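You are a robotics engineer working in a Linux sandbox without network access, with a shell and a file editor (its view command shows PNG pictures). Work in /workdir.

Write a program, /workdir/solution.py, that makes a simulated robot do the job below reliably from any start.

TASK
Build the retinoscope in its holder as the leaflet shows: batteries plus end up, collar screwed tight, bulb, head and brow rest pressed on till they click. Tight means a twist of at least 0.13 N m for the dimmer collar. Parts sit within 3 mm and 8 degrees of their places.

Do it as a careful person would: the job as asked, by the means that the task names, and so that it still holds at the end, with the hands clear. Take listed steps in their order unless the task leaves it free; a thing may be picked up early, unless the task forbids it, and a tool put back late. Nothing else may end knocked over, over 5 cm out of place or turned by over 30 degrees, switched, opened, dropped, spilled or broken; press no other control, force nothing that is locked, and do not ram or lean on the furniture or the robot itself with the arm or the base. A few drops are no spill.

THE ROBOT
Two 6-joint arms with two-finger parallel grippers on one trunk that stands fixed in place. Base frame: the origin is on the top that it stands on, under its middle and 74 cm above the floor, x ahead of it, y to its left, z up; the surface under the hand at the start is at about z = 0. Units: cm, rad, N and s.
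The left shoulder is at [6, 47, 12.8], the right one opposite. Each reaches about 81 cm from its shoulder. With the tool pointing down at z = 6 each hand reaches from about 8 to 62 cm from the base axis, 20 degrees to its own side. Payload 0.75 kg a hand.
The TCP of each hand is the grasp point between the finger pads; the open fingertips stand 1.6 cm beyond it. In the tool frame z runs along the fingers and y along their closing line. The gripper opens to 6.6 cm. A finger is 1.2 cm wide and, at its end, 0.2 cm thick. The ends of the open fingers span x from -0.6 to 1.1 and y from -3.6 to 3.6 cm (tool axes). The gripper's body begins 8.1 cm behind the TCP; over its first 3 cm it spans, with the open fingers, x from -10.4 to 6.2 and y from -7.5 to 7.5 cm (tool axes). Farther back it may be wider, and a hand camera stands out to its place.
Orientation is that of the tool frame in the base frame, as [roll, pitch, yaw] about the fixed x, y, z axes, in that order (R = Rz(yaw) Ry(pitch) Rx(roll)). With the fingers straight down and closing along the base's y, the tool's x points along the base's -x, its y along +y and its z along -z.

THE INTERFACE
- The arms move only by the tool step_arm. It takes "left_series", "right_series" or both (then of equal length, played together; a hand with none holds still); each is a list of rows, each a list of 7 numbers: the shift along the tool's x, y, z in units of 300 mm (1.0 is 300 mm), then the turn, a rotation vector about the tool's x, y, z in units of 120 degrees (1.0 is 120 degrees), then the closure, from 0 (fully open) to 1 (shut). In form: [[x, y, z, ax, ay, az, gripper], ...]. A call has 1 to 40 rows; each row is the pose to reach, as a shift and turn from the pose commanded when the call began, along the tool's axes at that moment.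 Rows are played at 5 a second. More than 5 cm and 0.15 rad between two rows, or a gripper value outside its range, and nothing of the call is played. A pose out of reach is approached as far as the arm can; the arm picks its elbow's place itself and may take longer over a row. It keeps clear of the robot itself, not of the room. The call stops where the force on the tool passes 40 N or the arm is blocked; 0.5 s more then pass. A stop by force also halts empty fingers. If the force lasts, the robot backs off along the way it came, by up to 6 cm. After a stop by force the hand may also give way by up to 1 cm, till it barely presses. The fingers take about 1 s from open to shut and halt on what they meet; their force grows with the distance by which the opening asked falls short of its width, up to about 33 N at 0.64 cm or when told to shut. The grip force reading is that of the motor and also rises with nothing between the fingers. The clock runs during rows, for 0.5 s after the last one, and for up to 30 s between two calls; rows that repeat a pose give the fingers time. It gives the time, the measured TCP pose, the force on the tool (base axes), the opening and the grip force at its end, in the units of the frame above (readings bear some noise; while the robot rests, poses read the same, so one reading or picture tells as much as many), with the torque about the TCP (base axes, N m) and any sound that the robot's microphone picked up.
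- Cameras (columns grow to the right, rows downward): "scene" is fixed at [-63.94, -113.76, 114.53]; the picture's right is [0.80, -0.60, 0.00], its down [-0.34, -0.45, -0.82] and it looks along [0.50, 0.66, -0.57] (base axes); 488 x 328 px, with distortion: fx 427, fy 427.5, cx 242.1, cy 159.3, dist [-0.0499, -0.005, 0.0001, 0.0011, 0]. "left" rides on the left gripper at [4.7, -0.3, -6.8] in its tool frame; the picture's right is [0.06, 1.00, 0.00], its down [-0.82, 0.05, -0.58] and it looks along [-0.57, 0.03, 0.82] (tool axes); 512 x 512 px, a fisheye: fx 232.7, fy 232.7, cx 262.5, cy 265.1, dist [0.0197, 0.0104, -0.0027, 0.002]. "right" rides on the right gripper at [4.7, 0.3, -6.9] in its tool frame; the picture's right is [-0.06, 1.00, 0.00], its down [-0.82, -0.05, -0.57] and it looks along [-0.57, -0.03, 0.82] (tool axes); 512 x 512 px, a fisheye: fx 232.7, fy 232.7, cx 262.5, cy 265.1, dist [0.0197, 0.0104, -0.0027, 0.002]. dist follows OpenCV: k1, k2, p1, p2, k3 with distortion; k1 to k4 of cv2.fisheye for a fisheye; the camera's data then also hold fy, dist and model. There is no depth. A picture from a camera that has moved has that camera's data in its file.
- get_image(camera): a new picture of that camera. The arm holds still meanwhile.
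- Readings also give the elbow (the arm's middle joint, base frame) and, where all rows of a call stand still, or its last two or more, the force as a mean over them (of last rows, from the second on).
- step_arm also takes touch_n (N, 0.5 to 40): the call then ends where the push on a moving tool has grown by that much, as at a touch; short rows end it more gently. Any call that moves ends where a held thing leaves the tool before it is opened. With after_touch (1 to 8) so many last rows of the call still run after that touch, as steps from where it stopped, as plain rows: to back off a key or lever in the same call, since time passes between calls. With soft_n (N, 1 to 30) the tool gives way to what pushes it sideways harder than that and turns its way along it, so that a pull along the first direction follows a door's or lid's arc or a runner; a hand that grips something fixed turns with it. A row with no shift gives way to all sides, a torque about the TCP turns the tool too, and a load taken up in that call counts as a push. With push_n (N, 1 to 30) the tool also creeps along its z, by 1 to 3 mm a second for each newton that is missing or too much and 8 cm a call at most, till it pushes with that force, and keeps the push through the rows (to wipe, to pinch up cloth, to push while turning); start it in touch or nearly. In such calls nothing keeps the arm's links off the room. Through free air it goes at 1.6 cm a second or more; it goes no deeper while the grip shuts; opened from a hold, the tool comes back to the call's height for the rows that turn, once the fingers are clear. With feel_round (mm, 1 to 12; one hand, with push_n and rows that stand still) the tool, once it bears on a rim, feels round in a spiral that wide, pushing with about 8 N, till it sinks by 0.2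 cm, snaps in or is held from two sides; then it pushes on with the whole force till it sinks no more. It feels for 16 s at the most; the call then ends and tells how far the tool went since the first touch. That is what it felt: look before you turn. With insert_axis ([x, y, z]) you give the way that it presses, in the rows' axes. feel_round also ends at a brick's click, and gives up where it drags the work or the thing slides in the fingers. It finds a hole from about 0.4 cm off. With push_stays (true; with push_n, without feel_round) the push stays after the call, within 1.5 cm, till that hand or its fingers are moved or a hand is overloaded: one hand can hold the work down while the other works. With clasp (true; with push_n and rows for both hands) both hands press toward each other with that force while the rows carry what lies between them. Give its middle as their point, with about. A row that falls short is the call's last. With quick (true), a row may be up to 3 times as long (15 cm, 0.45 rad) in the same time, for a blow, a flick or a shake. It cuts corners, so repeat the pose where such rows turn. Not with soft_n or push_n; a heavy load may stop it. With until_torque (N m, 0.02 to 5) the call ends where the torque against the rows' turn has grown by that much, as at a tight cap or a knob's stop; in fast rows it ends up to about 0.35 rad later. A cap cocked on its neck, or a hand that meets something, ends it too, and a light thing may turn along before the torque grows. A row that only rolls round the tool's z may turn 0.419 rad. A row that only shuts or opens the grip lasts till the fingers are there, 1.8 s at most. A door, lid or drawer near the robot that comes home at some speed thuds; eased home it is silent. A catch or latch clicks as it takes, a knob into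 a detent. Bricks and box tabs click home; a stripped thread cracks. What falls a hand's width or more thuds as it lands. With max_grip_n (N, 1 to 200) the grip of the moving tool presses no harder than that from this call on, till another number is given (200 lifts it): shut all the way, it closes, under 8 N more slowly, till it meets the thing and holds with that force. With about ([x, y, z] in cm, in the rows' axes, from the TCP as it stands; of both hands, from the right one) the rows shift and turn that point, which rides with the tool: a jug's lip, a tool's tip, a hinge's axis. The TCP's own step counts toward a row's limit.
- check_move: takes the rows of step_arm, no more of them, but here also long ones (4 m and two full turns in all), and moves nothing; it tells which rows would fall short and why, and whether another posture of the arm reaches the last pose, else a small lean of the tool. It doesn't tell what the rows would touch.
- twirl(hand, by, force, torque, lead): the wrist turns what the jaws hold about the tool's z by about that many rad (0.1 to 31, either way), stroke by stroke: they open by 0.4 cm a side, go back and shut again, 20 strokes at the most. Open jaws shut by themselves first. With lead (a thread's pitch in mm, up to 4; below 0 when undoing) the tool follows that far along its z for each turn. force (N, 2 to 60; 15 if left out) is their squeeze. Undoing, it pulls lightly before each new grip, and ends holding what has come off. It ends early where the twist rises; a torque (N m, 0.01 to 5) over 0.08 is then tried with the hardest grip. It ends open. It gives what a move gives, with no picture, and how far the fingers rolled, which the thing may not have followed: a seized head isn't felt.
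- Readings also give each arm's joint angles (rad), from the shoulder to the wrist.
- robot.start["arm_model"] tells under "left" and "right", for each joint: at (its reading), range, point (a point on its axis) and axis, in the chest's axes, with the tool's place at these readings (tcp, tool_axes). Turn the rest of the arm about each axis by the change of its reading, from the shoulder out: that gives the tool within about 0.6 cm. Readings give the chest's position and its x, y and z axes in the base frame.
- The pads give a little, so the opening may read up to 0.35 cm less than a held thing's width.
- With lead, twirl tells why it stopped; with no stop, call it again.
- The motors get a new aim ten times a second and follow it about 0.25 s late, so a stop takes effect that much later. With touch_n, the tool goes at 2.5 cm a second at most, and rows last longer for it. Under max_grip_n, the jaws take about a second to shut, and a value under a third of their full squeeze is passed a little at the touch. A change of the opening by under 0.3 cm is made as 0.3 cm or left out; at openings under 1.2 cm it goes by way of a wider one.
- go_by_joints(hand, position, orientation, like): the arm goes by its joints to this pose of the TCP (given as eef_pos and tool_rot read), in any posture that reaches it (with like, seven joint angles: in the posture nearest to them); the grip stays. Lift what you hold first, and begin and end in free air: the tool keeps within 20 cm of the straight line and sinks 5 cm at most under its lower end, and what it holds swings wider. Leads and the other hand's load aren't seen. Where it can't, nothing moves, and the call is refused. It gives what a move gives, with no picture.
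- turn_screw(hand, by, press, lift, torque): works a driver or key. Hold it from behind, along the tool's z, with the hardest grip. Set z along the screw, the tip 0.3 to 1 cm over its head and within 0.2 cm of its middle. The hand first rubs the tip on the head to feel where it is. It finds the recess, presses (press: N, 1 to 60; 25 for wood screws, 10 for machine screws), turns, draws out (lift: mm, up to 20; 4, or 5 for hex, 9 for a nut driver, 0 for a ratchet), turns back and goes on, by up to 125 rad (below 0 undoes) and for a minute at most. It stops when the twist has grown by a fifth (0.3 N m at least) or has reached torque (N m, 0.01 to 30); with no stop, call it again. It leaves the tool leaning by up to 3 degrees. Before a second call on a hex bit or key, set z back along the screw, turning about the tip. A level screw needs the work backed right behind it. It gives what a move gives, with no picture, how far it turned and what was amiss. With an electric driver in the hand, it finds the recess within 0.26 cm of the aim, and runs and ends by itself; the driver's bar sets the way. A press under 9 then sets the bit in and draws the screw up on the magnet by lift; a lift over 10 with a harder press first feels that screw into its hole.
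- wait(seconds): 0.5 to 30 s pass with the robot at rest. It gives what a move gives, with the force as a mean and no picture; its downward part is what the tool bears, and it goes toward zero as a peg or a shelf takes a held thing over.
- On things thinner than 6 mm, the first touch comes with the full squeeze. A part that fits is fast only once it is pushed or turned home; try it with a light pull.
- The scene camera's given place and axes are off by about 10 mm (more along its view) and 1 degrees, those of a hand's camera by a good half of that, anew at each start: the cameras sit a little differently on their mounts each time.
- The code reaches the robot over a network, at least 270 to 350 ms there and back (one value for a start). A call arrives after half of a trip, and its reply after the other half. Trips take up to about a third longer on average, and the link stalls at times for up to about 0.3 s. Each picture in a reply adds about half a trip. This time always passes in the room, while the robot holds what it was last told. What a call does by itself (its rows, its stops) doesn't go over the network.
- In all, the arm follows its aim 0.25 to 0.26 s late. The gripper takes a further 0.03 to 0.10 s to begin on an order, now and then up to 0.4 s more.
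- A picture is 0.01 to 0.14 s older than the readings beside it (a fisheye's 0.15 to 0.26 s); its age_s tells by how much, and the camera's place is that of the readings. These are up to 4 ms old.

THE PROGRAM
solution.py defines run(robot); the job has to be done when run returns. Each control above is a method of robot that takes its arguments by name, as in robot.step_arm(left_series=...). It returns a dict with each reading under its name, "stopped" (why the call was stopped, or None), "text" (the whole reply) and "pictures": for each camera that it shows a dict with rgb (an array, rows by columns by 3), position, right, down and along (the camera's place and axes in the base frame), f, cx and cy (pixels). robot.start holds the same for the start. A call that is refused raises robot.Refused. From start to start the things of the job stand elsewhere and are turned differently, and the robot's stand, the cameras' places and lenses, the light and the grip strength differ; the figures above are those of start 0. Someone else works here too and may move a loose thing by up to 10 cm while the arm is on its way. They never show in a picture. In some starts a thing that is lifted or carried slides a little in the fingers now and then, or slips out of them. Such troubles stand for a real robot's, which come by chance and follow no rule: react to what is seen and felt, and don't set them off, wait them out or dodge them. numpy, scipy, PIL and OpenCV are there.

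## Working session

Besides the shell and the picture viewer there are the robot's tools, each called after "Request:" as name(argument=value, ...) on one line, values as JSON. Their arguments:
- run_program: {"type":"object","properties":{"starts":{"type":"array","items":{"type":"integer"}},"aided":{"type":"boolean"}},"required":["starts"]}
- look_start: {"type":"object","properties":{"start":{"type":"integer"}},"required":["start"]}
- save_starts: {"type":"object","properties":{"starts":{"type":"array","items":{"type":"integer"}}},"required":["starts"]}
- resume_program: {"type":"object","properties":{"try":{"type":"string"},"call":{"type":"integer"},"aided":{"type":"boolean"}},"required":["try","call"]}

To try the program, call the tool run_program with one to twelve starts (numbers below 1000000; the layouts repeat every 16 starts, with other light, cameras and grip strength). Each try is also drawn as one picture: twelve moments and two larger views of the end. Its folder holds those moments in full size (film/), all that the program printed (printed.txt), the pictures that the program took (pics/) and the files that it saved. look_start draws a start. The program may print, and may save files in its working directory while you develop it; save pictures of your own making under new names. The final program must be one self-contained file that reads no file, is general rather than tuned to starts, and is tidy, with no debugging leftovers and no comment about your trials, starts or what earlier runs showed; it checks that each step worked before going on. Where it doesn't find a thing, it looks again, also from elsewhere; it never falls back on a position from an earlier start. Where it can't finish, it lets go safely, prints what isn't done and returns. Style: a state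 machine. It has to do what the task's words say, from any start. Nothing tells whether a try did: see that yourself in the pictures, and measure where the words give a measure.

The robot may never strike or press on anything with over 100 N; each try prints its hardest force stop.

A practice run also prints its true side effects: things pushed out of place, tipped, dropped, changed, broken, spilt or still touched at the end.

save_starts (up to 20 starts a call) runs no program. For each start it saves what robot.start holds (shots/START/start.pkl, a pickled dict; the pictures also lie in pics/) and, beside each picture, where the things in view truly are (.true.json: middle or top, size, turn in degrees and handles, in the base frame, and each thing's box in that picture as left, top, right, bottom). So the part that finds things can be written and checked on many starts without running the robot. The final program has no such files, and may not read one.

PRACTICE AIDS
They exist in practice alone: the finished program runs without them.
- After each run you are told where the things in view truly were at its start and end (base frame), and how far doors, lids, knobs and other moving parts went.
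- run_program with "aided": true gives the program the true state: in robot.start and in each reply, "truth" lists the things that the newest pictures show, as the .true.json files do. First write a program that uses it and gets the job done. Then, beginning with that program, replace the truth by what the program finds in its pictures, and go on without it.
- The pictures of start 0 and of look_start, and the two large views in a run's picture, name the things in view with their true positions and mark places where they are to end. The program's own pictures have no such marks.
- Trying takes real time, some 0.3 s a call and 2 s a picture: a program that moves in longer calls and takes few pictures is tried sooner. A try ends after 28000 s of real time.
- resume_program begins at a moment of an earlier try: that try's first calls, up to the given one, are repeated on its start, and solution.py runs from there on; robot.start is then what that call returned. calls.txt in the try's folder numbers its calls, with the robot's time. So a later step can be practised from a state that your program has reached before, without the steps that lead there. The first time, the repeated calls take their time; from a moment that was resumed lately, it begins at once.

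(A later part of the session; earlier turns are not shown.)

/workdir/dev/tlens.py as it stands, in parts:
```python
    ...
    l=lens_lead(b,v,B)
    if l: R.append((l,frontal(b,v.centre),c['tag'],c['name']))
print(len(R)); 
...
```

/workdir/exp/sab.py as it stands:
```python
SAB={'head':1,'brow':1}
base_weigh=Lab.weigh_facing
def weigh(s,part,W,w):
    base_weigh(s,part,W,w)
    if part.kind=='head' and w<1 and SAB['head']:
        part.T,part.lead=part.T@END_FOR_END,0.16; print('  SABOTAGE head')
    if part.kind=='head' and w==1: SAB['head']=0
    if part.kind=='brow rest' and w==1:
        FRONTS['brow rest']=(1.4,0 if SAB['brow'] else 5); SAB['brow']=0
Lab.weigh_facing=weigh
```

```bash
cd /workdir; export OMP_NUM_THREADS=1 OPENBLAS_NUM_THREADS=1; cat src/*.py exp/lab4.py exp/sab.py | cmp - solution.py && echo "build is current"; python -m py_compile solution.py && echo compiles; grep -c regrasps src/g_job.py; ls runs | tail -2; bash dev/ff.sh "3 carry:holder skew:head" "9 drop:collar slide:sleeve"
```

```text
build is current
compiles
3
031_start59
031_start60
search.ha locate.ha pick.ha F carry:holder carry.ha !! the holder has been moved search.ha carry.ha insert.ha check.ha locate.ba pick.ba carry.ba insert.ba check.ba locate.ba pick.ba carry.ba insert.ba check.ba locate.co pick.co carry.co insert.co check.co screw.co locate.bu pick.bu carry.bu set_down.bu locate.bu pick.bu carry.bu insert.bu check.bu locate.sl pick.sl carry.sl insert.sl check.sl locate.he pick.he carry.he insert.he F skew:head check.he straighten.he check.he !! it faces the wrong way pick.he carry.he insert.he check.he press.he check.he locate.br pick.br carry.br insert.br check.br press.br check.br The retinoscope is built. END [] 

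search.ha locate.ha pick.ha carry.ha insert.ha check.ha locate.ba pick.ba carry.ba insert.ba check.ba locate.ba pick.ba carry.ba insert.ba check.ba locate.co pick.co carry.co F drop:collar !! not held as it should be recover.co search.co locate.co pick.co carry.co set_down.co locate.co pick.co carry.co insert.co check.co screw.co locate.bu pick.bu carry.bu insert.bu check.bu locate.sl pick.sl carry.sl F slide:sleeve insert.sl check.sl locate.he pick.he carry.he insert.he check.he press.he check.he locate.br pick.br carry.br set_down.br locate.br pick.br carry.br insert.br check.br press.br check.br The retinoscope is built. END [] 
```

```bash
cd /workdir; export OMP_NUM_THREADS=1 OPENBLAS_NUM_THREADS=1; awk '/^== insert head/{f=1} /^== press head/{exit} f' tmp/f1.txt | grep -E "^==|FAULT|facing|mounted|SETBACK|approach" | cut -c1-150; grep -n -i -E "skew|straight" dev/fake.py | cut -c1-260; sed -i 's/frontal(b,v.centre)/bearing(b,v.centre)[1]/' dev/tlens.py; cat dev/tlens.py; cd dev; cd ..; timeout 300 python dev/tlens.py | tail -8
```

```text
== insert head t676 call 344
     approach [-0.00 -0.00 0.00] 0.0
      FAULT skew:head
== check head t705 call 359
  mounted 0.61 z14.13 aside 0.02 head [18.2 6.2 17.7] y26 t0 /y27 t0 err [0.01 0.02 -0.01]
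  facing -0.10 sum 0.30 head [18.2 6.2 17.7] y26 t0 /y27 t0 err [0.01 0.02 -0.01]
== straighten head t713 call 364
     approach [-0.00 -0.00 0.00] 0.0
== check head t737 call 376
  mounted 0.52 z14.11 aside 0.02 head [18.2 6.2 17.7] y19 t0 /y-159 t0 err [0.02 -0.03 -0.03]
  facing -1.25 sum 0.40 FLIPPED head [18.2 6.3 17.7] y-160 t0 /y-159 t0 err [0.00 0.02 -0.03]
!! SETBACK head: it faces the wrong way
== pick head t751 call 381
     approach [0.00 0.00 0.00] 0.0
== carry head t777 call 394
== insert head t785 call 397
     approach [0.00 0.00 -0.00] 0.0
== check head t807 call 410
  mounted 0.57 z14.14 aside 0.02 head [18.2 6.2 17.7] y19 t0 /y19 t0 err [-0.00 -0.00 -0.01]
  facing +1.25 sum 0.40 head [18.2 6.2 17.7] y19 t0 /y19 t0 err [-0.00 -0.00 -0.01]
26:            b.T=pose([*s.holder.T[:2,3],z],about(EZ,7*bool(s.fault('skew',b)))@swing(b.axis,EZ)@b.T[:3,:3]); return
58:            if want>h.width+0.2: h.load=None; h.width=want; s.job.tag.startswith(('screw','press','straighten')) or s.fall(load)
69:            if h.load and s.job.tag.startswith('straighten'): h.load.T=pose(h.load.T[:3,3],s.holder.T[:3,:3])
70:            if h.load and s.job.tag.startswith(('screw','press','straighten')): h.load=Body(h.load.kind,h.load.T)
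from td import *
C=pickle.load(open('tmp/heads.pkl','rb')); R=[]
for c in C:
    p=c['p']; B=[Body(*b) for b in p['scene']]; b=B.pop(p['target']); v=views([p],[0])[0]
    l=lens_lead(b,v,B)
    if l: R.append((l,bearing(b,v.centre)[1],c['tag'],c['name']))
print(len(R)); 
for r in sorted(R)[:16]: print('%.2f cos %.2f %s %s'%r)
print(np.percentile([r[0] for r in R if r[1]>0],[0,10,50,90]),np.percentile([r[0] for r in R if r[1]<0],[0,10,50,90]))
0.51 cos -0.46 check 030_34:72
0.53 cos 0.76 locate 030_33:107
0.53 cos 0.78 locate 030_33:90
0.53 cos 0.66 inspect 023_15:14
0.55 cos 0.86 pick 030_32:75
0.56 cos -0.45 carry 030_44:68
0.60 cos 0.75 inspect 021_16:14
[0.01 0.53 0.92 1.34] [0.51 0.66 1.09 1.32]
```

```bash
cd /workdir; export OMP_NUM_THREADS=1 OPENBLAS_NUM_THREADS=1; timeout 300 python dev/tlens.py | head -8; grep -h "facing" runs/031_start*/printed.txt | grep " head " | awk '{printf "%s%s ", $2, ($5=="FLIPPED"?"F":"")}'; echo; sed -n '/def viewpoints/,/def look_round/p' src/f_cell.py; sed -n '/^def lens_lead/,/^def turn_foot/p' src/ca_find.py; grep -n "on_face" src/b_shapes.py
```

```text
132
0.01 cos 0.88 pick 030_40:72
0.13 cos 0.84 pick 030_32:70
0.16 cos 0.93 carry 030_40:73
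0.22 cos 0.54 pick 030_41:72
0.33 cos 0.68 inspect 022_5:14
0.40 cos 0.91 carry 030_33:88
0.44 cos 0.69 locate 030_37:65
+2.06 +1.23 -0.57F +0.71 -1.67F +2.19 +1.23 +1.41 +1.72 +2.01 +1.34 +1.14 +2.13 +1.10 +1.20 +1.81 +1.95 +1.65 +1.54 +1.05 -2.08F +1.16 +1.68 +1.15 -1.90F +0.96 +2.09 +0.91 
    def viewpoints(self, part):
        """A hand and two of its poses that show the part well from different sides."""
        options, points, others = [], carry(part.T, part.corners[::5]), self.without(part)
        for hand in self.hands:
            places = []
            for heading in range(0, 360, 24):
                for lean in (25, 10, -5):
                    for distance in (17, 21, 26):
                        T = self.gaze(hand, part.centre, heading, lean, distance + 0.3 * part.radius)
                        if self.free(hand, T):
                            way = points + np.linspace(0.05, 0.6, 12)[:, None, None] * (carry(T, hand.mount[:3, 3]) - points)
                            hidden = (room_for(np.swapaxes(way, 0, 1), others, 0.5) < 0).mean()
                            cost = hand.strain(T) + 4 * hidden + (25 - lean) / 30 + (distance - 17) / 8
                            x, y, _ = abs(bearing(part, carry(T, hand.mount[:3, 3])))
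                            cost += 12 * max(0.36 - x, 0) * (part.kind == 'brow rest')
                            places.append((cost, heading, max(0.62 - y, 0) * (part.kind == 'head'), T))
                            break
            parked = gap(hand.T, PARKS[hand.name])[0] < 3
            for pair in itertools.combinations(places, 2):
                costs, headings, sideways, poses = zip(*pair)
                apart = min(abs(wrap(headings[0] - headings[1])), 130)
                options.append((sum(costs) + 0.3 * parked + 4 * (1 - apart / 130) ** 2 + 15 * min(sideways), hand, poses))
        if not options:
            raise Trouble(f'the {part.kind} cannot be looked at')
        _, hand, places = min(options, key=lambda option: option[0])
        return hand, sorted(places, key=lambda T: abs(hand.joints(T) - hand.q).max())

    def look_round(self, part):
def lens_lead(head, view, scene):
    """Above 0 if the bright ring on the face that the view shows is as large as it should be on that side."""
    cosine = bearing(head, view.centre)[1]
    side, light = np.sign(cosine), []
    for radius in (0.43, 0.93):
        points = on_face(layer(circle(radius), 0), 1.25 * side, 4.9) + 0.1 * block(range(-2, 3), (0,), range(-2, 3))[:, None]
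        pixels = view.project(carry(head.T, points))
        light.append(np.percentile(view.sample(view.rgb, pixels)[..., 0], 30, axis=1).max() + 12)
    seen = view.inside(pixels[12]) & (view.cast(view.rays(pixels[12]), [head] + scene + view.blockers)[2] == 0)
    return side * np.log(light[0] / light[1]) if abs(cosine) > 0.45 and seen.mean() > 0.8 else 0.0


def turn_foot(handle, views, scene):
150:def on_face(points, y, z):
195:             Solid(on_face(disc(0.5, 0, 0.05), 1.2, 4.9), 'chrome'),
196:             Solid(on_face(disc(1.0, 0, 0.1), -1.2, 4.9), 'chrome')],
```

```bash
cd /workdir; ls; wc -l src/*.py exp/lab4.py exp/sab.py solution.py; cat exp/sab.py; cat exp/lab4.py
```

```text
__pycache__
dev
exp
pics
runs
shots
solution.py
src
start0
tmp
    87 src/a_head.py
   222 src/b_shapes.py
   274 src/c_sight.py
   432 src/ca_find.py
   215 src/d_hand.py
   226 src/e_plan.py
   333 src/f_cell.py
   506 src/g_job.py
   108 exp/lab4.py
    10 exp/sab.py
  2413 solution.py
  4826 total
SAB={'head':1,'brow':1}
base_weigh=Lab.weigh_facing
def weigh(s,part,W,w):
    base_weigh(s,part,W,w)
    if part.kind=='head' and w<1 and SAB['head']:
        part.T,part.lead=part.T@END_FOR_END,0.16; print('  SABOTAGE head')
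    if part.kind=='head' and w==1: SAB['head']=0
    if part.kind=='brow rest' and w==1:
        FRONTS['brow rest']=(1.4,0 if SAB['brow'] else 5); SAB['brow']=0
Lab.weigh_facing=weigh

import pickle, time, traceback
np.set_printoptions(linewidth=200, suppress=True, precision=2)
NAMES={'handle':'pe handle','battery':'battery','sleeve':'sleeve','collar':'collar','bulb':'bulb','head':'head','brow rest':'brow'}
def V(a,n=2): return '['+' '.join('%.*f'%(n,x) for x in a)+']'
def said(r):
    t=r['text'].split('truth')[0]
    t=' | '.join(l for l in t.split('\n') if l and not l.startswith(('left_','right_','chest','clock','left joints','right joints','stops so')))
    return t.replace('; the commanded pose is now the measured one','').replace(' tool went since the first touch',' went').replace('stopped in row','stop').replace('it sank and bears again, or is held from two sides','sank')
class Spy:
    def __init__(s,robot): s.r=robot; s.start=robot.start; s.Refused=robot.Refused; s.truth={}; s.pics=[]; s.tell(robot.start); s.clock=0; s.last=None; s.prev=None; s.n=0
    def tell(s,r):
        T=r.get('truth') or []
        for n in {o['name'] for o in T}: s.truth[n]=[o for o in T if o['name']==n]
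    def __getattr__(s,n):
        def f(**k):
            try: r=getattr(s.r,n)(**k)
            except s.Refused as e:
                print('REFUSED',e,[np.array(v[:2]).round(3) for a,v in k.items() if a.endswith('series')],s.prev,''.join(traceback.format_stack()[-6:-1])); raise
            s.tell(r); s.clock=r.get('clock',s.clock); s.n+=1
            if n=='get_image': s.last=r.get('truth')
            else:
                s.prev={a:b for a,b in r.items() if a.startswith(('left_','right_'))}
                if said(r): print('      ~%.0f'%s.clock,{a:b for a,b in k.items() if not a.endswith('series') and a!='insert_axis'} or '',said(r)[:200])
            return r
        return f
    def versus(s,b):
        O=[o for o in s.last or [] if NAMES.get(b.kind,b.kind) in o['name']]; me='%s %s y%d t%.0f'%(b.kind,V(b.centre,1),heading_of(b.T[:3,0]),angle(b.axis,EZ))
        if not O: return me
        o=min(O,key=lambda o:np.linalg.norm(b.centre-o['centre'])); return me+' /y%d t%d err %s'%(o['yaw'],o['tilt'],V(b.centre-o['centre']-s.gauge))
    gauge=0
def legtext(l):
    P=l.part.T@l.grasp; Q=l.goal@l.grasp; f=lambda T:'%d/%d'%(heading_of(cross(T[:3,1],EZ)),np.degrees(np.arctan2(-T[2,0],-T[2,2])))
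    return '%s %s->%s w%.1f c%.1f %s'%(l.hand.name[0],f(P),f(Q),l.width,l.cost,'final' if l.final else 'stage t%d %s'%(angle(l.goal[:3,2],EZ),V(l.goal[:2,3],0)))+' tight'*(l.play<1)
class Lab(Job):
    tag=''
    def shoot(s,h):
        v=super().shoot(h)
        v.rec=dict(v.picture,tag=s.tag,hand=h.name,tool=h.reading.copy(),q=h.q.copy(),width=h.width,truth=s.robot.last,force=h.force,mount=h.mount,T=v.T.copy(),scene=[(b.kind,b.T.copy()) for b in s.scene],clock=s.robot.clock,flaws=h.flaws.copy(),load=s.scene.index(h.load) if h.load in s.scene else None)
        v.rec['before']=(v.rec['T'],v.rec['scene']); s.robot.pics.append(v.rec); s.views=getattr(s,'views',[])[-1:]+[v]
        return v
    def keep(s,views):
        for v in views: v.rec['T']=v.T.copy(); v.rec['mount']=v.hand.mount; v.rec['scene']=[(b.kind,b.T.copy()) for b in s.scene]; v.rec['target']=s.scene.index(s.part) if s.part in s.scene else None
    def look(s,h,bodies=(),*a,**k):
        shown=[h.load]*bool(h.load)+list(bodies); before=[b.T.copy() for b in shown]; t0=h.T
        v=super().look(h,bodies,*a,**k); s.keep([v])
        print('  #%d %s arm %.2f/%.1f marks'%(len(s.robot.pics)-1,h.name[0],*gap(t0,h.T)),V([share_of(b,[v]) for b in s.marks]),'w%.2f'%h.width)
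        for b,T in list(zip(shown,before))[:2]: print('     mv %.2f/%.1f'%(np.linalg.norm(b.centre-carry(T,b.middle)),gap(T,b.T)[1]),'sup %d %.2f'%support([g for g in v.edges if g.body is b]),s.robot.versus(b))
        return v
    def look_at_stack(s,*a,**k):
        v=super().look_at_stack(*a,**k); print('     height %.2f rise %.2f'%(s.height(),s.part.T[2,3]-s.height())); return v
    def find_marks(s,W,afresh):
        r=super().find_marks(W,afresh); s.keep(W); print('  marks afresh',afresh,r,V(s.shares))
        if not r: return r
        o=s.robot.truth.get('handle holder')
        if o: s.robot.gauge=s.holder.centre-o[0]['centre']
        print('  marks',*[V(b.centre,1)+' y%d'%heading_of(b.T[:3,0]) for b in s.marks],'gauge',s.robot.gauge); return r
    def find_parts(s,W,kinds):
        super().find_parts(W,kinds); s.keep(W); print('  parts',*['%s %s t%d %.2f |'%(b.kind,V(b.centre,1),angle(b.axis,EZ),b.share) for b in s.loose])
    def inspect(s,part):
        r=super().inspect(part); s.keep(s.views); print('  found %.2f %.2f'%(part.share,part.fill) if r else '  not found',s.robot.versus(part)); return r
    def refit(s,part,v):
        T=part.T; r=super().refit(part,v); s.keep([v]); print('     refit %.2f/%.1f'%gap(T,part.T),'%.2f'%r,s.robot.versus(part)); return r
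    def route(s,h,q):
        t=time.time(); p=super().route(h,q); t=time.time()-t
        if t>2.5: print('  route %.0fs n%d'%(t,len(p)),V(s.rooms(h,p)[1].min(1),1))
        return p
    def missing(s,W,parts):
        r=super().missing(W,parts); low=[b for b in parts if b.seen[1]<0.2 and b.seen[0]>0.5 or b in r]
        if low: print('  weak',*['%s %d %.2f%s'%(b.kind,*b.seen,' GONE'*(b in r)) for b in low])
        return r
    def choose_leg(s):
        l=super().choose_leg(); print('  leg',legtext(l)); return l
    def find_mounted(s,part,W):
        r=super().find_mounted(part,W); s.keep(W); print('  mounted %.2f z%.2f aside %.2f'%(r,s.height(),np.linalg.norm(part.T[:2,3]-s.holder.T[:2,3])),s.robot.versus(part)); return r
    def weigh_facing(s,part,W,w):
        T=part.T; super().weigh_facing(part,W,w); print('  facing %+.2f sum %.2f%s'%(s.last_lead,part.lead,' FLIPPED'*(T is not part.T)),s.robot.versus(part))
    def battery_shows(s,W):
        r=super().battery_shows(W); print('  battery light',V(s.light,0),r); return r
    def sticks_out(s,b,W):
        r=super().sticks_out(b,W); print('  sticks out %.2f'%s.fills.max()); return r
    def setback(s,why,state):
        print('!! SETBACK',end=' '); return super().setback(why,state)
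def state(name):
    def f(s):
        s.tag=name+' '+s.kind; print('== %s t%.0f call %d'%(s.tag,s.robot.clock,s.robot.n)); return getattr(Job,name)(s)
    setattr(Lab,name,f)
for n in 'search locate pick carry set_down insert withdraw check screw straighten press recover'.split(): state(n)
def traced(name,text):
    base=getattr(Hand,name)
    def f(h,*a,**k):
        r=base(h,*a,**k); t=text(h,*a,**k)
        if t: print('    ',name,t)
        return r
    setattr(Hand,name,f)
base_approach,base_glide=Hand.approach,Hand.glide
def off(h,T,p): return '%s %.1f'%(V(carry(h.T,p)-carry(T,p)),gap(h.T,T)[1])
traced('approach',lambda h,T,back,point,*a:off(h,T,point))
traced('glide',lambda h,T,step=0.25,**k:'' if 'rest' in k else off(h,T,np.zeros(3))+' F'+V(h.force,0))
traced('wiggle',lambda h,T,point,deg:V((carry(h.T,point)-carry(T,point)*[1,1,0]))+' F%.0f w%.2f'%(h.force[2],h.width))
traced('bear',lambda h,T,point,force,**k:V(carry(h.T,point))+' F'+V(h.force,0)+' M'+V(h.torque)+' w%.2f'%h.width)
traced('roll',lambda h,by,step,**k:'%.2f %s q%.2f M%.2f w%.2f'%(by,V(h.T[:3,3]),h.q[5],h.torque[2],h.width) if by>0 else '')
def run(robot):
    s=Lab(Spy(robot))
    try: s.work(); s.leave(); print('END t%.0f'%s.robot.clock)
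    except Exception as e: print('CRASH',traceback.format_exc()[-1500:])
    finally:
        [pickle.dump(s.robot.pics[k:k+40],open('pics%02d.pkl'%(k//40),'wb')) for k in range(0,len(s.robot.pics),40)]; print(' '*3000)
```

```bash
cd /workdir; cat src/g_job.py
```

```text
# ---------------------------------------------------------------- the job

ORDER = ('handle', 'battery', 'battery', 'collar', 'bulb', 'sleeve', 'head', 'brow rest')
# The height of a part's foot above the table: where it is let go, where it meets the rim, and where it is free.
SEATS = {'handle': (1.2, 3.4, 3.4), 'battery': (9.8, 12.0, 12.0), 'collar': (11.4, 12.0, 12.0), 'bulb': (13.1, 14.1, 14.1),
         'sleeve': (12.5, 14.1, 16.3), 'head': (14.2, 15.5, 16.3), 'brow rest': (20.45, 21.1, 21.1)}
# For a part that clicks: the height on it and the opening at which fingertips press it.
CLICKS = {'bulb': (2.4, 0.0), 'head': (6.8, 1.7), 'brow rest': (1.8, 1.7)}
# For a part that has a front: the height on it at which pads square it, and the degrees that it may be askew.
FRONTS = {'head': (6.6, 3), 'brow rest': (1.4, 5)}
TWISTS = (0, 17, -17, 30)   # degrees by which the handle's foot is turned for one try after the other
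LEANS = (0, 8, -8, 16, -16, 25, -25)
COLLAR_TIGHT, BATTERY_TOP = 11.1, 11.7
TIGHT = 0.25            # N m as read, which leaves well over 0.13 N m beyond the wrist's friction
FINGERTIP = np.array([0.36, 0, 1.6])
PATIENCE = 14           # setbacks with one part before the job is given up


class Job(Cell):
    """The state machine: each state does its work, checks it, and returns the next state."""

    def __init__(self, robot):
        super().__init__(robot)
        self.todo, self.unsure = list(ORDER), []
        self.part = self.leg = self.goal = None
        self.begin()

    @property
    def kind(self):
        return self.todo[0]

    @property
    def hand(self):
        return self.leg.hand

    @property
    def carrying(self):
        return any(hand.load for hand in self.hands)

    @property
    def clicked(self):
        return sum(hand.clicks for hand in self.hands) > 0

    def work(self):
        state = self.search
        while state and self.setbacks < PATIENCE:
            try:
                state = state()
            except (Trouble, self.robot.Refused) as trouble:
                state = self.setback(trouble, self.recover)

    def setback(self, why, state):
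        print(f'{self.kind}: {why}')
        self.setbacks += 1
        return state

    # States that find and fetch a part.

    def search(self):
        views = self.survey(stray=min(self.surveys, 1.5))
        self.surveys += 1
        if self.carrying:
            self.leg = self.choose_leg()
            return self.carry
        self.find_parts(views, self.todo)
        if any(b.kind == self.kind for b in self.loose):
            self.mounted = False
            return self.locate
        return self.setback('not seen on the table', self.check if self.mounted else self.search)

    def locate(self):
        candidates = [b for b in self.loose if b.kind == self.kind]
        if not candidates:
            return self.search
        self.part = candidates[self.setbacks // 3 % len(candidates)] if self.part not in candidates or self.setbacks > 2 else self.part
        before = self.part.centre
        views = self.inspect(self.part)
        if views is None:
            return self.setback('not where it was', self.search)
        if self.disturbed(views, self.loose):
            return self.setback('something else has been moved', self.search)
        if np.linalg.norm(self.part.centre - before) > 4:
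            return self.setback('seen at another place', self.locate)
        if self.kind == 'head' and self.part.lead < 0.15 and not self.setbacks:
            return self.setback('its lens does not show', self.locate)
        return self.pick

    def pick(self):
        part = self.part
        self.leg = self.choose_leg()
        hand, leg = self.hand, self.leg
        self.travel(hand, part.T @ leg.grasp @ pose([0, 0, -HOVER]))
        hand.grip(leg.width + leg.play)
        before = part.T
        view = self.look(hand)
        if self.refit(part, view) < 0.12 or gap(before, part.T)[0] > 1:
            part.T = before
            return self.setback('not where it was', self.check if self.mounted else self.locate)
        if self.disturbed([view], self.loose):
            return self.setback('something else has been moved', self.search)
        T = part.T @ leg.grasp
        hand.approach(T @ pose([0, 0, -0.8]), -T[:3, 2], [0, 0, 1.0], min(0.12, leg.play / 8))
        hand.glide(T)
        if gap(hand.T, T)[0] > 0.4 and hand.force[2] < 12:
            hand.glide(T)
        if gap(hand.T, T)[0] > 0.6 or hand.force[2] > 20:
            raise Trouble('the fingers did not get round it')
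        hand.grip(0, rest=5)
        hand.load, hand.hold = part, self.pinched(inv(hand.T) @ part.T)
        self.hold_on()
        self.mounted = False
        lift = SEATS[self.kind][2] + 1.5 - part.T[2, 3] if part.T[2, 3] > 9 else 0
        hand.move(shifted(hand.T, 2.2 * EZ), 0.6, rest=0)
        hand.move(shifted(hand.T, max(2.0, lift - 2.2) * EZ), 1.2)
        return self.carry

    def carry(self):
        hand, part = self.hand, self.part
        for arrived in (False, True, True):
            self.hold_on()
            view = self.look_at_stack(hand) if arrived else self.look(hand)
            if share_of(part, [view]) < 0.06:
                raise Trouble('not seen between the fingers')
            if self.disturbed([view]):
                return self.setback('the holder has been moved', self.search)
            distance, twist = min(gap(inv(self.leg.grasp), T) for T in twins(part.kind, hand.hold, 72, self.leg.final))
            if distance > 0.35 or twist > 7:
                self.leg = self.choose_leg()
            elif arrived:
                break
            height = SEATS[self.kind][2] - SEATS[self.kind][0] + 2.0 if self.leg.final else 3.0
            self.travel(hand, shifted(self.leg.goal, height * EZ) @ self.leg.grasp)
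        return self.insert if self.leg.final else self.set_down

    def set_down(self):
        hand, part = self.hand, self.part
        goal = self.as_held(self.leg.goal)
        hand.approach(shifted(goal, 0.5 * EZ) @ inv(hand.hold), EZ, hand.hold[:3, 3], 0.3)
        hand.glide(shifted(goal, -0.15 * EZ) @ inv(hand.hold), 0.15)
        self.release()
        part.T, self.regrasps = goal, self.regrasps + 1
        if self.regrasps < 3:
            return self.locate
        hand.shunned.append(goal @ inv(hand.hold))
        return self.setback('put down once more', self.locate)

    # States that put it in its place.

    def insert(self):
        hand, part = self.hand, self.part
        home, rim, free = SEATS[self.kind]
        deep = rim - min(0.9, 0.6 * (rim - home))
        self.goal = self.aimed(TWISTS[self.tries % len(TWISTS)] if self.kind == 'handle' else 0)

        def at_height(z, aside=0 * EZ):
            return shifted(self.goal, (z - home) * EZ + aside) @ inv(hand.hold)

        hand.approach(at_height(free + 0.5), EZ, hand.hold[:3, 3], 0.1)
        self.hold_on()
        self.mounted = True
        if free > rim:
            hand.glide(at_height(rim + 0.4), 0.3)
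        hand.glide(at_height(rim - 0.7), 0.15)
        for k, radius in enumerate((0, 0, 0.1, 0.1, 0.15, 0.2) + (0.15, 0.25) * (self.kind != 'handle')):
            if self.height() < deep or not self.holds(hand):
                break
            aside = radius * about(EZ, 137 * (k + self.tries)) @ EX
            hand.wiggle(at_height(rim, aside), hand.hold[:3, 3], 4 if self.kind == 'brow rest' else 9)
        self.lower(home, deep)
        if self.kind == 'handle':
            entered = self.height() < home + 0.8 and angle(part.axis, EZ) < 9
        else:
            entered = self.clicked or self.height() < deep
        if not entered:
            return self.withdraw
        self.goal = shifted(part.T, (home - self.height()) * EZ)
        if self.kind == 'bulb':
            self.push_home(hand, hand.hold[:3, 3], 24)
        self.release()
        return self.check

    def withdraw(self):
        hand = self.hand
        hand.relax()
        hand.move(shifted(hand.T, (SEATS[self.kind][2] + 2 - self.height()) * EZ), 0.7)
        self.hold_on()
        self.mounted, self.tries = False, self.tries + 1
        return self.carry if self.tries % len(TWISTS) else self.setback('it does not go in', self.recover)

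    def check(self):
        """See where the part has ended up on the instrument."""
        part, (home, rim, _) = self.part, SEATS[self.kind]
        self.loose += [part] * (part not in self.loose)
        part.T = self.goal
        views = self.look_round(part)
        if self.disturbed(views):
            return self.setback('the holder has been moved', self.search)
        if self.kind == 'battery' and not self.sticks_out(part, views):
            return self.count_batteries(views)
        if self.find_mounted(part, views) < 0.21:
            return self.setback('not seen on the instrument', self.search)
        aside = np.linalg.norm(part.T[:2, 3] - self.holder.T[:2, 3])
        if self.kind == 'battery' or self.height() > home + 0.55 * (rim - home) or angle(part.axis, EZ) > 9 or aside > 0.7:
            return self.setback('not in its place', self.pick)
        if self.kind in TWO_FACED and not self.clicked and self.turns < 3:
            self.weigh_facing(part, views, 1)
            skew = angle(part.T[:3, 0] * [1, 1, 0], self.holder.T[:3, 0])
            if skew > FRONTS[self.kind][1]:
                self.turns += 1
                return self.straighten if skew < 25 else self.setback('it faces the wrong way', self.pick)
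        if self.kind in CLICKS and not self.clicked:
            if self.presses < 4:
                return self.press
            self.unsure.append(self.kind)
        return self.screw if self.kind == 'collar' else self.advance

    def count_batteries(self, views):
        self.loose.remove(self.part)
        if self.battery_shows(views):
            self.todo = [kind for kind in self.todo if kind != 'battery']
        elif self.todo[1] == 'battery':
            self.todo.pop(0)
        else:
            return self.setback('the handle is not full', self.search)
        return self.begin()

    def screw(self):
        collar = self.part
        hand, R = self.from_above(collar.T[:3, 3] + 1.2 * EZ, range(0, 360, 10), leans=(0,), roll=-1.7)
        self.travel(hand, pose(collar.T[:3, 3] + 7 * EZ, R))
        hand.grip(5.2)
        self.look_at_stack(hand, collar)
        T, tight = pose(collar.T[:3, 3] + 1.1 * EZ, R), False
        for stroke in range(12):
            if stroke == 0 or gap(hand.T, T)[0] > 0.25:
                hand.approach(T, EZ, np.zeros(3), 0.1)
            hand.grip(0, 8, rest=5)
            if abs(hand.width - 3.65) > 0.4:
                raise Trouble('the fingers missed the collar')
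            tight = hand.roll(3.4, 0.15, until_torque=0.07)['stopped'] and self.wring(hand)
            hand.grip(5.2, rest=3)
            if tight:
                break
            hand.roll(hand.joints(T)[5] - hand.q[5], 0.4)
        hand.move(shifted(hand.T, 6 * EZ))
        if not tight:
            return self.setback('it does not get tight', self.pick)
        return self.advance

    def straighten(self):
        """Turn the part, while it is still loose, to the front by closing the pads on its faces."""
        part, pads, height = self.part, FINGERTIP * EX, FRONTS[self.kind][0]
        headings = heading_of(self.holder.T[:3, 0]) + np.array([0, 180])
        hand, R = self.from_above(carry(part.T, height * EZ), headings, LEANS)
        self.travel(hand, pose(carry(part.T, (height + 6) * EZ) - R @ pads, R))
        hand.grip(4.2)
        self.look_at_stack(hand, part)
        hand.approach(pose(carry(part.T, height * EZ) - R @ pads, R), EZ, pads, 0.1)
        hand.grip(0, 8, rest=6)
        hand.grip(4.2, rest=3)
        hand.move(shifted(hand.T, 6 * EZ), 1.2)
        self.goal = pose(self.goal[:3, 3], self.holder.T[:3, :3])
        return self.check

    def press(self):
        part, (height, opening) = self.part, CLICKS[self.kind]
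        headings = heading_of(part.T[:3, 1]) + np.arange(0, 360, 180 if part.kind in FOLDS else 15)
        hand, R = self.from_above(carry(part.T, height * EZ) + 1.6 * EZ, headings, LEANS)
        tip = FINGERTIP - 0.53 * EX * np.sign(np.round(R[2, 0], 2))

        def over(gap_left):
            return pose(carry(part.T, height * EZ) + gap_left * EZ - R @ tip, R)

        self.travel(hand, over(4.5))
        hand.grip(opening or 1.6)
        self.look_at_stack(hand, part)
        hand.approach(over(0.4), EZ, tip)
        if not opening:
            hand.grip(0, 8, rest=4)
        hand.glide(over(-0.3), 0.15)
        self.push_home(hand, tip, 36, shove=self.presses > 0)
        self.presses += 1
        hand.relax()
        hand.grip(1.7)
        hand.move(shifted(hand.T, 4.5 * EZ), 0.8)
        return self.check if self.clicked else self.setback('no click', self.check)

    def advance(self):
        home = COLLAR_TIGHT if self.kind == 'collar' else SEATS[self.kind][0]
        self.part.T = shifted(self.part.T, (home - self.height()) * EZ)
        self.loose.remove(self.part)
        self.stack.append(self.part)
        self.todo.pop(0)
        return self.begin()

    def begin(self):
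        self.setbacks = self.surveys = self.regrasps = self.tries = self.turns = self.presses = 0
        self.mounted = False    # whether the part was last known to be on the instrument
        for hand in self.hands:
            hand.clicks, hand.shunned = 0, []
        return self.locate if self.todo else None

    def recover(self):
        """Get the hands free: lay down what is still held, let go and draw back."""
        for hand in self.hands:
            hand.shunned.append(hand.T)
            hand.relax()
            if hand.load and self.holds(hand):
                hand.move(shifted(hand.T, 3 * EZ), 0.8)
                leg = self.find_leg(direct=False)
                if leg and self.holds(hand):
                    self.leg, self.mounted = leg, False
                    self.travel(hand, shifted(leg.goal, 3 * EZ) @ leg.grasp)
                    return self.set_down
            if hand.T[2, 3] < 12 or hand.load or hand.closure > 0:
                hand.load = None
                hand.grip(min(hand.width + 1.2, OPEN), rest=3)
                hand.move(shifted(hand.T, 5 * EZ), 0.8)
        return self.check if self.mounted else self.search

    def leave(self):
        """Let go, take the hands away, and tell what is not done."""
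        for hand in self.hands:
            try:
                if hand.load:
                    self.release()
                self.travel(hand, PARKS[hand.name])
                hand.grip(OPEN)
            except (Trouble, self.robot.Refused) as trouble:
                print(trouble)
        undone = self.todo + [f'the click of the {kind}' for kind in self.unsure]
        print('Not done: ' + ', '.join(undone) if undone else 'The retinoscope is built.')

    # What the states share.

    def disturbed(self, views, parts=()):
        """Whether the holder or one of these parts has left its place; surveys that keep finding them there are believed."""
        parts = [b for b in parts if b is not self.part and self.surveys < 2]
        return self.missing(views, parts + [self.holder] * (self.surveys < 4))

    def find_leg(self, direct):
        home, _, free = SEATS[self.kind]
        goal = pose([*self.holder.T[:2, 3], home], about(EZ, heading_of(self.holder.T[:3, 0])))
        return plan(self.hands, self.part, twins(self.kind, goal), free - home, self.without(self.part), direct)

    def choose_leg(self):
        """The next leg; the handle goes to its seat only from standing, when its six sides show well."""
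        leg = self.find_leg(self.kind != 'handle' or (self.leg.final if self.carrying else self.part.axis[2] > 0.98))
        if leg is None:
            raise Trouble('no way to take it')
        if self.kind == 'sleeve' and leg.goal[2, 2] < -0.9:
            self.part.T, leg.goal, leg.grasp = self.part.T @ UPENDED, leg.goal @ UPENDED, UPENDED @ leg.grasp
            leg.hand.hold = inv(leg.hand.T) @ self.part.T
        return leg

    def pinched(self, hold):
        """The part's pose in the tool, once the pads have centred it and turned it square to them."""
        part = self.part
        if part.kind in TWO_FACED or abs(hold[1, 2]) > 0.7:
            normal = max([*hold[:3, :3].T, *-hold[:3, :3].T], key=lambda n: n[1])
            R = swing(normal, EY)
        else:
            R = swing(hold[:3, 2], hold[:3, 2] * [1, 0, 1])
        hold = turned(hold, R, FINGERTIP / 2)
        return shifted(hold, -EY * carry(hold, part.middle)[1])

    def holds(self, hand):
        return -0.5 < hand.width - self.leg.width < 0.35

    def hold_on(self):
        if not self.holds(self.hand):
            raise Trouble('not held as it should be')

    def as_held(self, goal):
        """The goal, turned about its axis so that the hand comes to it as planned."""
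        if self.kind in TWO_FACED:
            return goal
        tool = (goal @ self.leg.grasp)[:3, :3]
        return min(twins(self.kind, goal, 360, self.leg.final), key=lambda T: abs(T[:3, :3] @ self.hand.hold[:3, :3].T - tool).sum())

    def aimed(self, twist):
        """The goal on the axis of the instrument as last seen."""
        goal = self.as_held(self.leg.goal)
        R = about(EZ, twist) @ goal[:3, :3]
        if self.kind == 'brow rest':
            R = about(EZ, wrap(heading_of(self.stack[-1].T[:3, 0] + self.holder.T[:3, 0]) - heading_of(R[:, 0]))) @ R
        return self.aimed_at(R)

    def aimed_at(self, R):
        if not self.stack:
            return pose([*self.holder.T[:2, 3], SEATS['handle'][0]], R)
        return pose(carry(self.stack[0].T, (SEATS[self.kind][0] - SEATS['handle'][0]) * EZ), R)

    def height(self):
        """How high the part's foot is, measured from the handle's foot once that is in its seat."""
        return self.part.T[2, 3] - (self.stack[0].T[2, 3] - SEATS['handle'][0] if self.stack else 0)

    def lower(self, home, deep):
        """Once the held part has entered, lower it to its seat with the head's lens to the front; end with a look at it."""
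        hand, part = self.hand, self.part
        for turn_number in range(3):
            sink = self.height() - home + 0.2 if home + 0.3 + 0.3 * turn_number < self.height() < deep else 0
            skew = wrap(heading_of(self.goal[:3, 0]) - heading_of(part.T[:3, 0])) * (self.kind == 'head' and self.height() < deep)
            if sink or abs(skew) > 1.5:
                hand.glide(turned(shifted(hand.T, -sink * EZ), about(EZ, skew), part.T[:3, 3]), 0.25)
            elif turn_number:
                break
            self.hold_on()
            self.look_at_stack(hand, lean=1.5)

    def upright_stack(self, parts, lean):
        """Stand the parts on the holder's axis; tells the belief that they may lean a little as one."""
        rise = self.part.T[2, 3] - self.height()
        for part in parts:
            part.T = pose([*self.holder.T[:2, 3], part.T[2, 3] - rise], swing(part.axis, EZ) @ part.T[:3, :3])
        return [loose(parts, (0.02, 0.02, 0.12), (lean, lean, 1), parts[0].T[:3, 3])] if parts else []

    def look_at_stack(self, hand, top=None, lean=0.6):
        """Look at the instrument; top is a part that sits on it."""
        parts = self.stack + [top] * bool(top)
        return self.look(hand, parts[::-1], self.upright_stack(parts, lean))

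    def find_mounted(self, part, views):
        """Fit the part to the views, at or above its goal; tells the share of its edges that show."""
        scene, tries, (home, _, free) = self.scene, [], SEATS[part.kind]
        beliefs = self.upright_stack(self.stack, 0.6)
        if beliefs:
            fit(views, self.stack, scene, beliefs)
        goal = self.aimed_at(swing(self.goal[:3, 2], EZ) @ self.goal[:3, :3])
        for rise in np.arange(-1.8 * (part.kind == 'battery'), free - home + 1, 0.3):
            part.T = shifted(goal, rise * EZ)
            tries.append((sum(promise(view, part, scene, 4) for view in views), part.T))
        part.T = max(tries, key=lambda t: t[0])[1]
        return support(fit(views, [part], scene, [loose([part], 0.25, 4)], (8, 4, 2)))[1]

    def sticks_out(self, battery, views):
        """Whether a battery's colours show above the handle."""
        others = self.without(battery)
        poses = np.array([pose([*self.holder.T[:2, 3], z]) for z in np.arange(8.2, 12.1, 0.4)])
        gains, pixels = Search('battery', [Evidence(view, others) for view in views], others).scores(poses)
        self.fills = gains / (pixels + 50)
        return self.fills.max() > 0.35

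    def battery_shows(self, views):
        """Whether a battery's bright top fills the handle's mouth."""
        points = layer(np.vstack([circle(r) for r in (0.4, 0.6, 0.8)]) + self.holder.T[:2, 3], BATTERY_TOP)
        self.light = [np.percentile(view.sample(view.rgb, view.project(points)[None]).mean(-1), 30) for view in views]
        return min(self.light) > 60

    def from_above(self, point, headings, leans, roll=None):
        """The hand and the axes of its tool that come down on the point with most ease."""
        options = []
        for hand, heading, lean in itertools.product(self.hands, headings, leans):
            T = pose(point, tool_axes(heading, lean))
            cost = hand.strain(T) + hand.strain(shifted(T, 5 * EZ)) + abs(lean) / 6
            options.append((cost + (0 if roll is None else 3 * abs(hand.solve(T)[5] - roll)), hand, T))
        for cost, hand, T in sorted(options, key=lambda option: option[0]):
            if np.isfinite(cost) and self.free(hand, shifted(T, 6 * EZ), 1.5):
                return hand, T[:3, :3]
        raise Trouble('no hand reaches it from above')

    def wring(self, hand):
        """Turn on with the hardest grip, in small steps; tells whether the twist got to be tight."""
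        hand.grip(0, rest=5)
        twists = [0]
        for _ in range(30):
            hand.roll(0.02, 0.02)
            twists.append(hand.torque[2])
            if np.mean(twists[-2:]) > TIGHT:
                return True
        return False

    def push_home(self, hand, point, most, shove=False):
        """Push that point of the tool down the holder's axis, ever harder, till it clicks or slides; then ease off."""
        R, height = hand.T[:3, :3], carry(hand.T, point)[2]
        for _ in range(16):
            now = carry(hand.T, point)
            if self.clicked or now[2] < height - 0.8:
                break
            T = turned(hand.T, turn(0.6 * turn_vector(R @ hand.T[:3, :3].T)), now)
            T = shifted(T, 0.6 * (self.holder.T[:3, 3] - now) * [1, 1, 0])
            if hand.force[2] > most:
                if shove:
                    hand.bear(T, point, 18, rows=2)
                break
            if hand.bear(T, point, 4)['stopped']:
                break
        hand.relax(0.5)

    def release(self):
        """Open, and rise till the fingertips are above the part."""
        hand, part = self.hand, self.part
        hand.relax(0.5 if self.clicked else 1)
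        hand.load = None
        hand.grip(hand.width + self.leg.play + 0.2, rest=3)
        rise = carry(part.T, part.corners)[:, 2].max() - carry(hand.T, FINGERTIP)[2] + 2.0
        hand.move(shifted(hand.T, 1.5 * EZ), 0.7, rest=0)
        hand.move(shifted(hand.T, max(rise - 1.5, 2.5) * EZ), 1.5)


def run(robot):
    job = Job(robot)
    job.work()
    job.leave()
```

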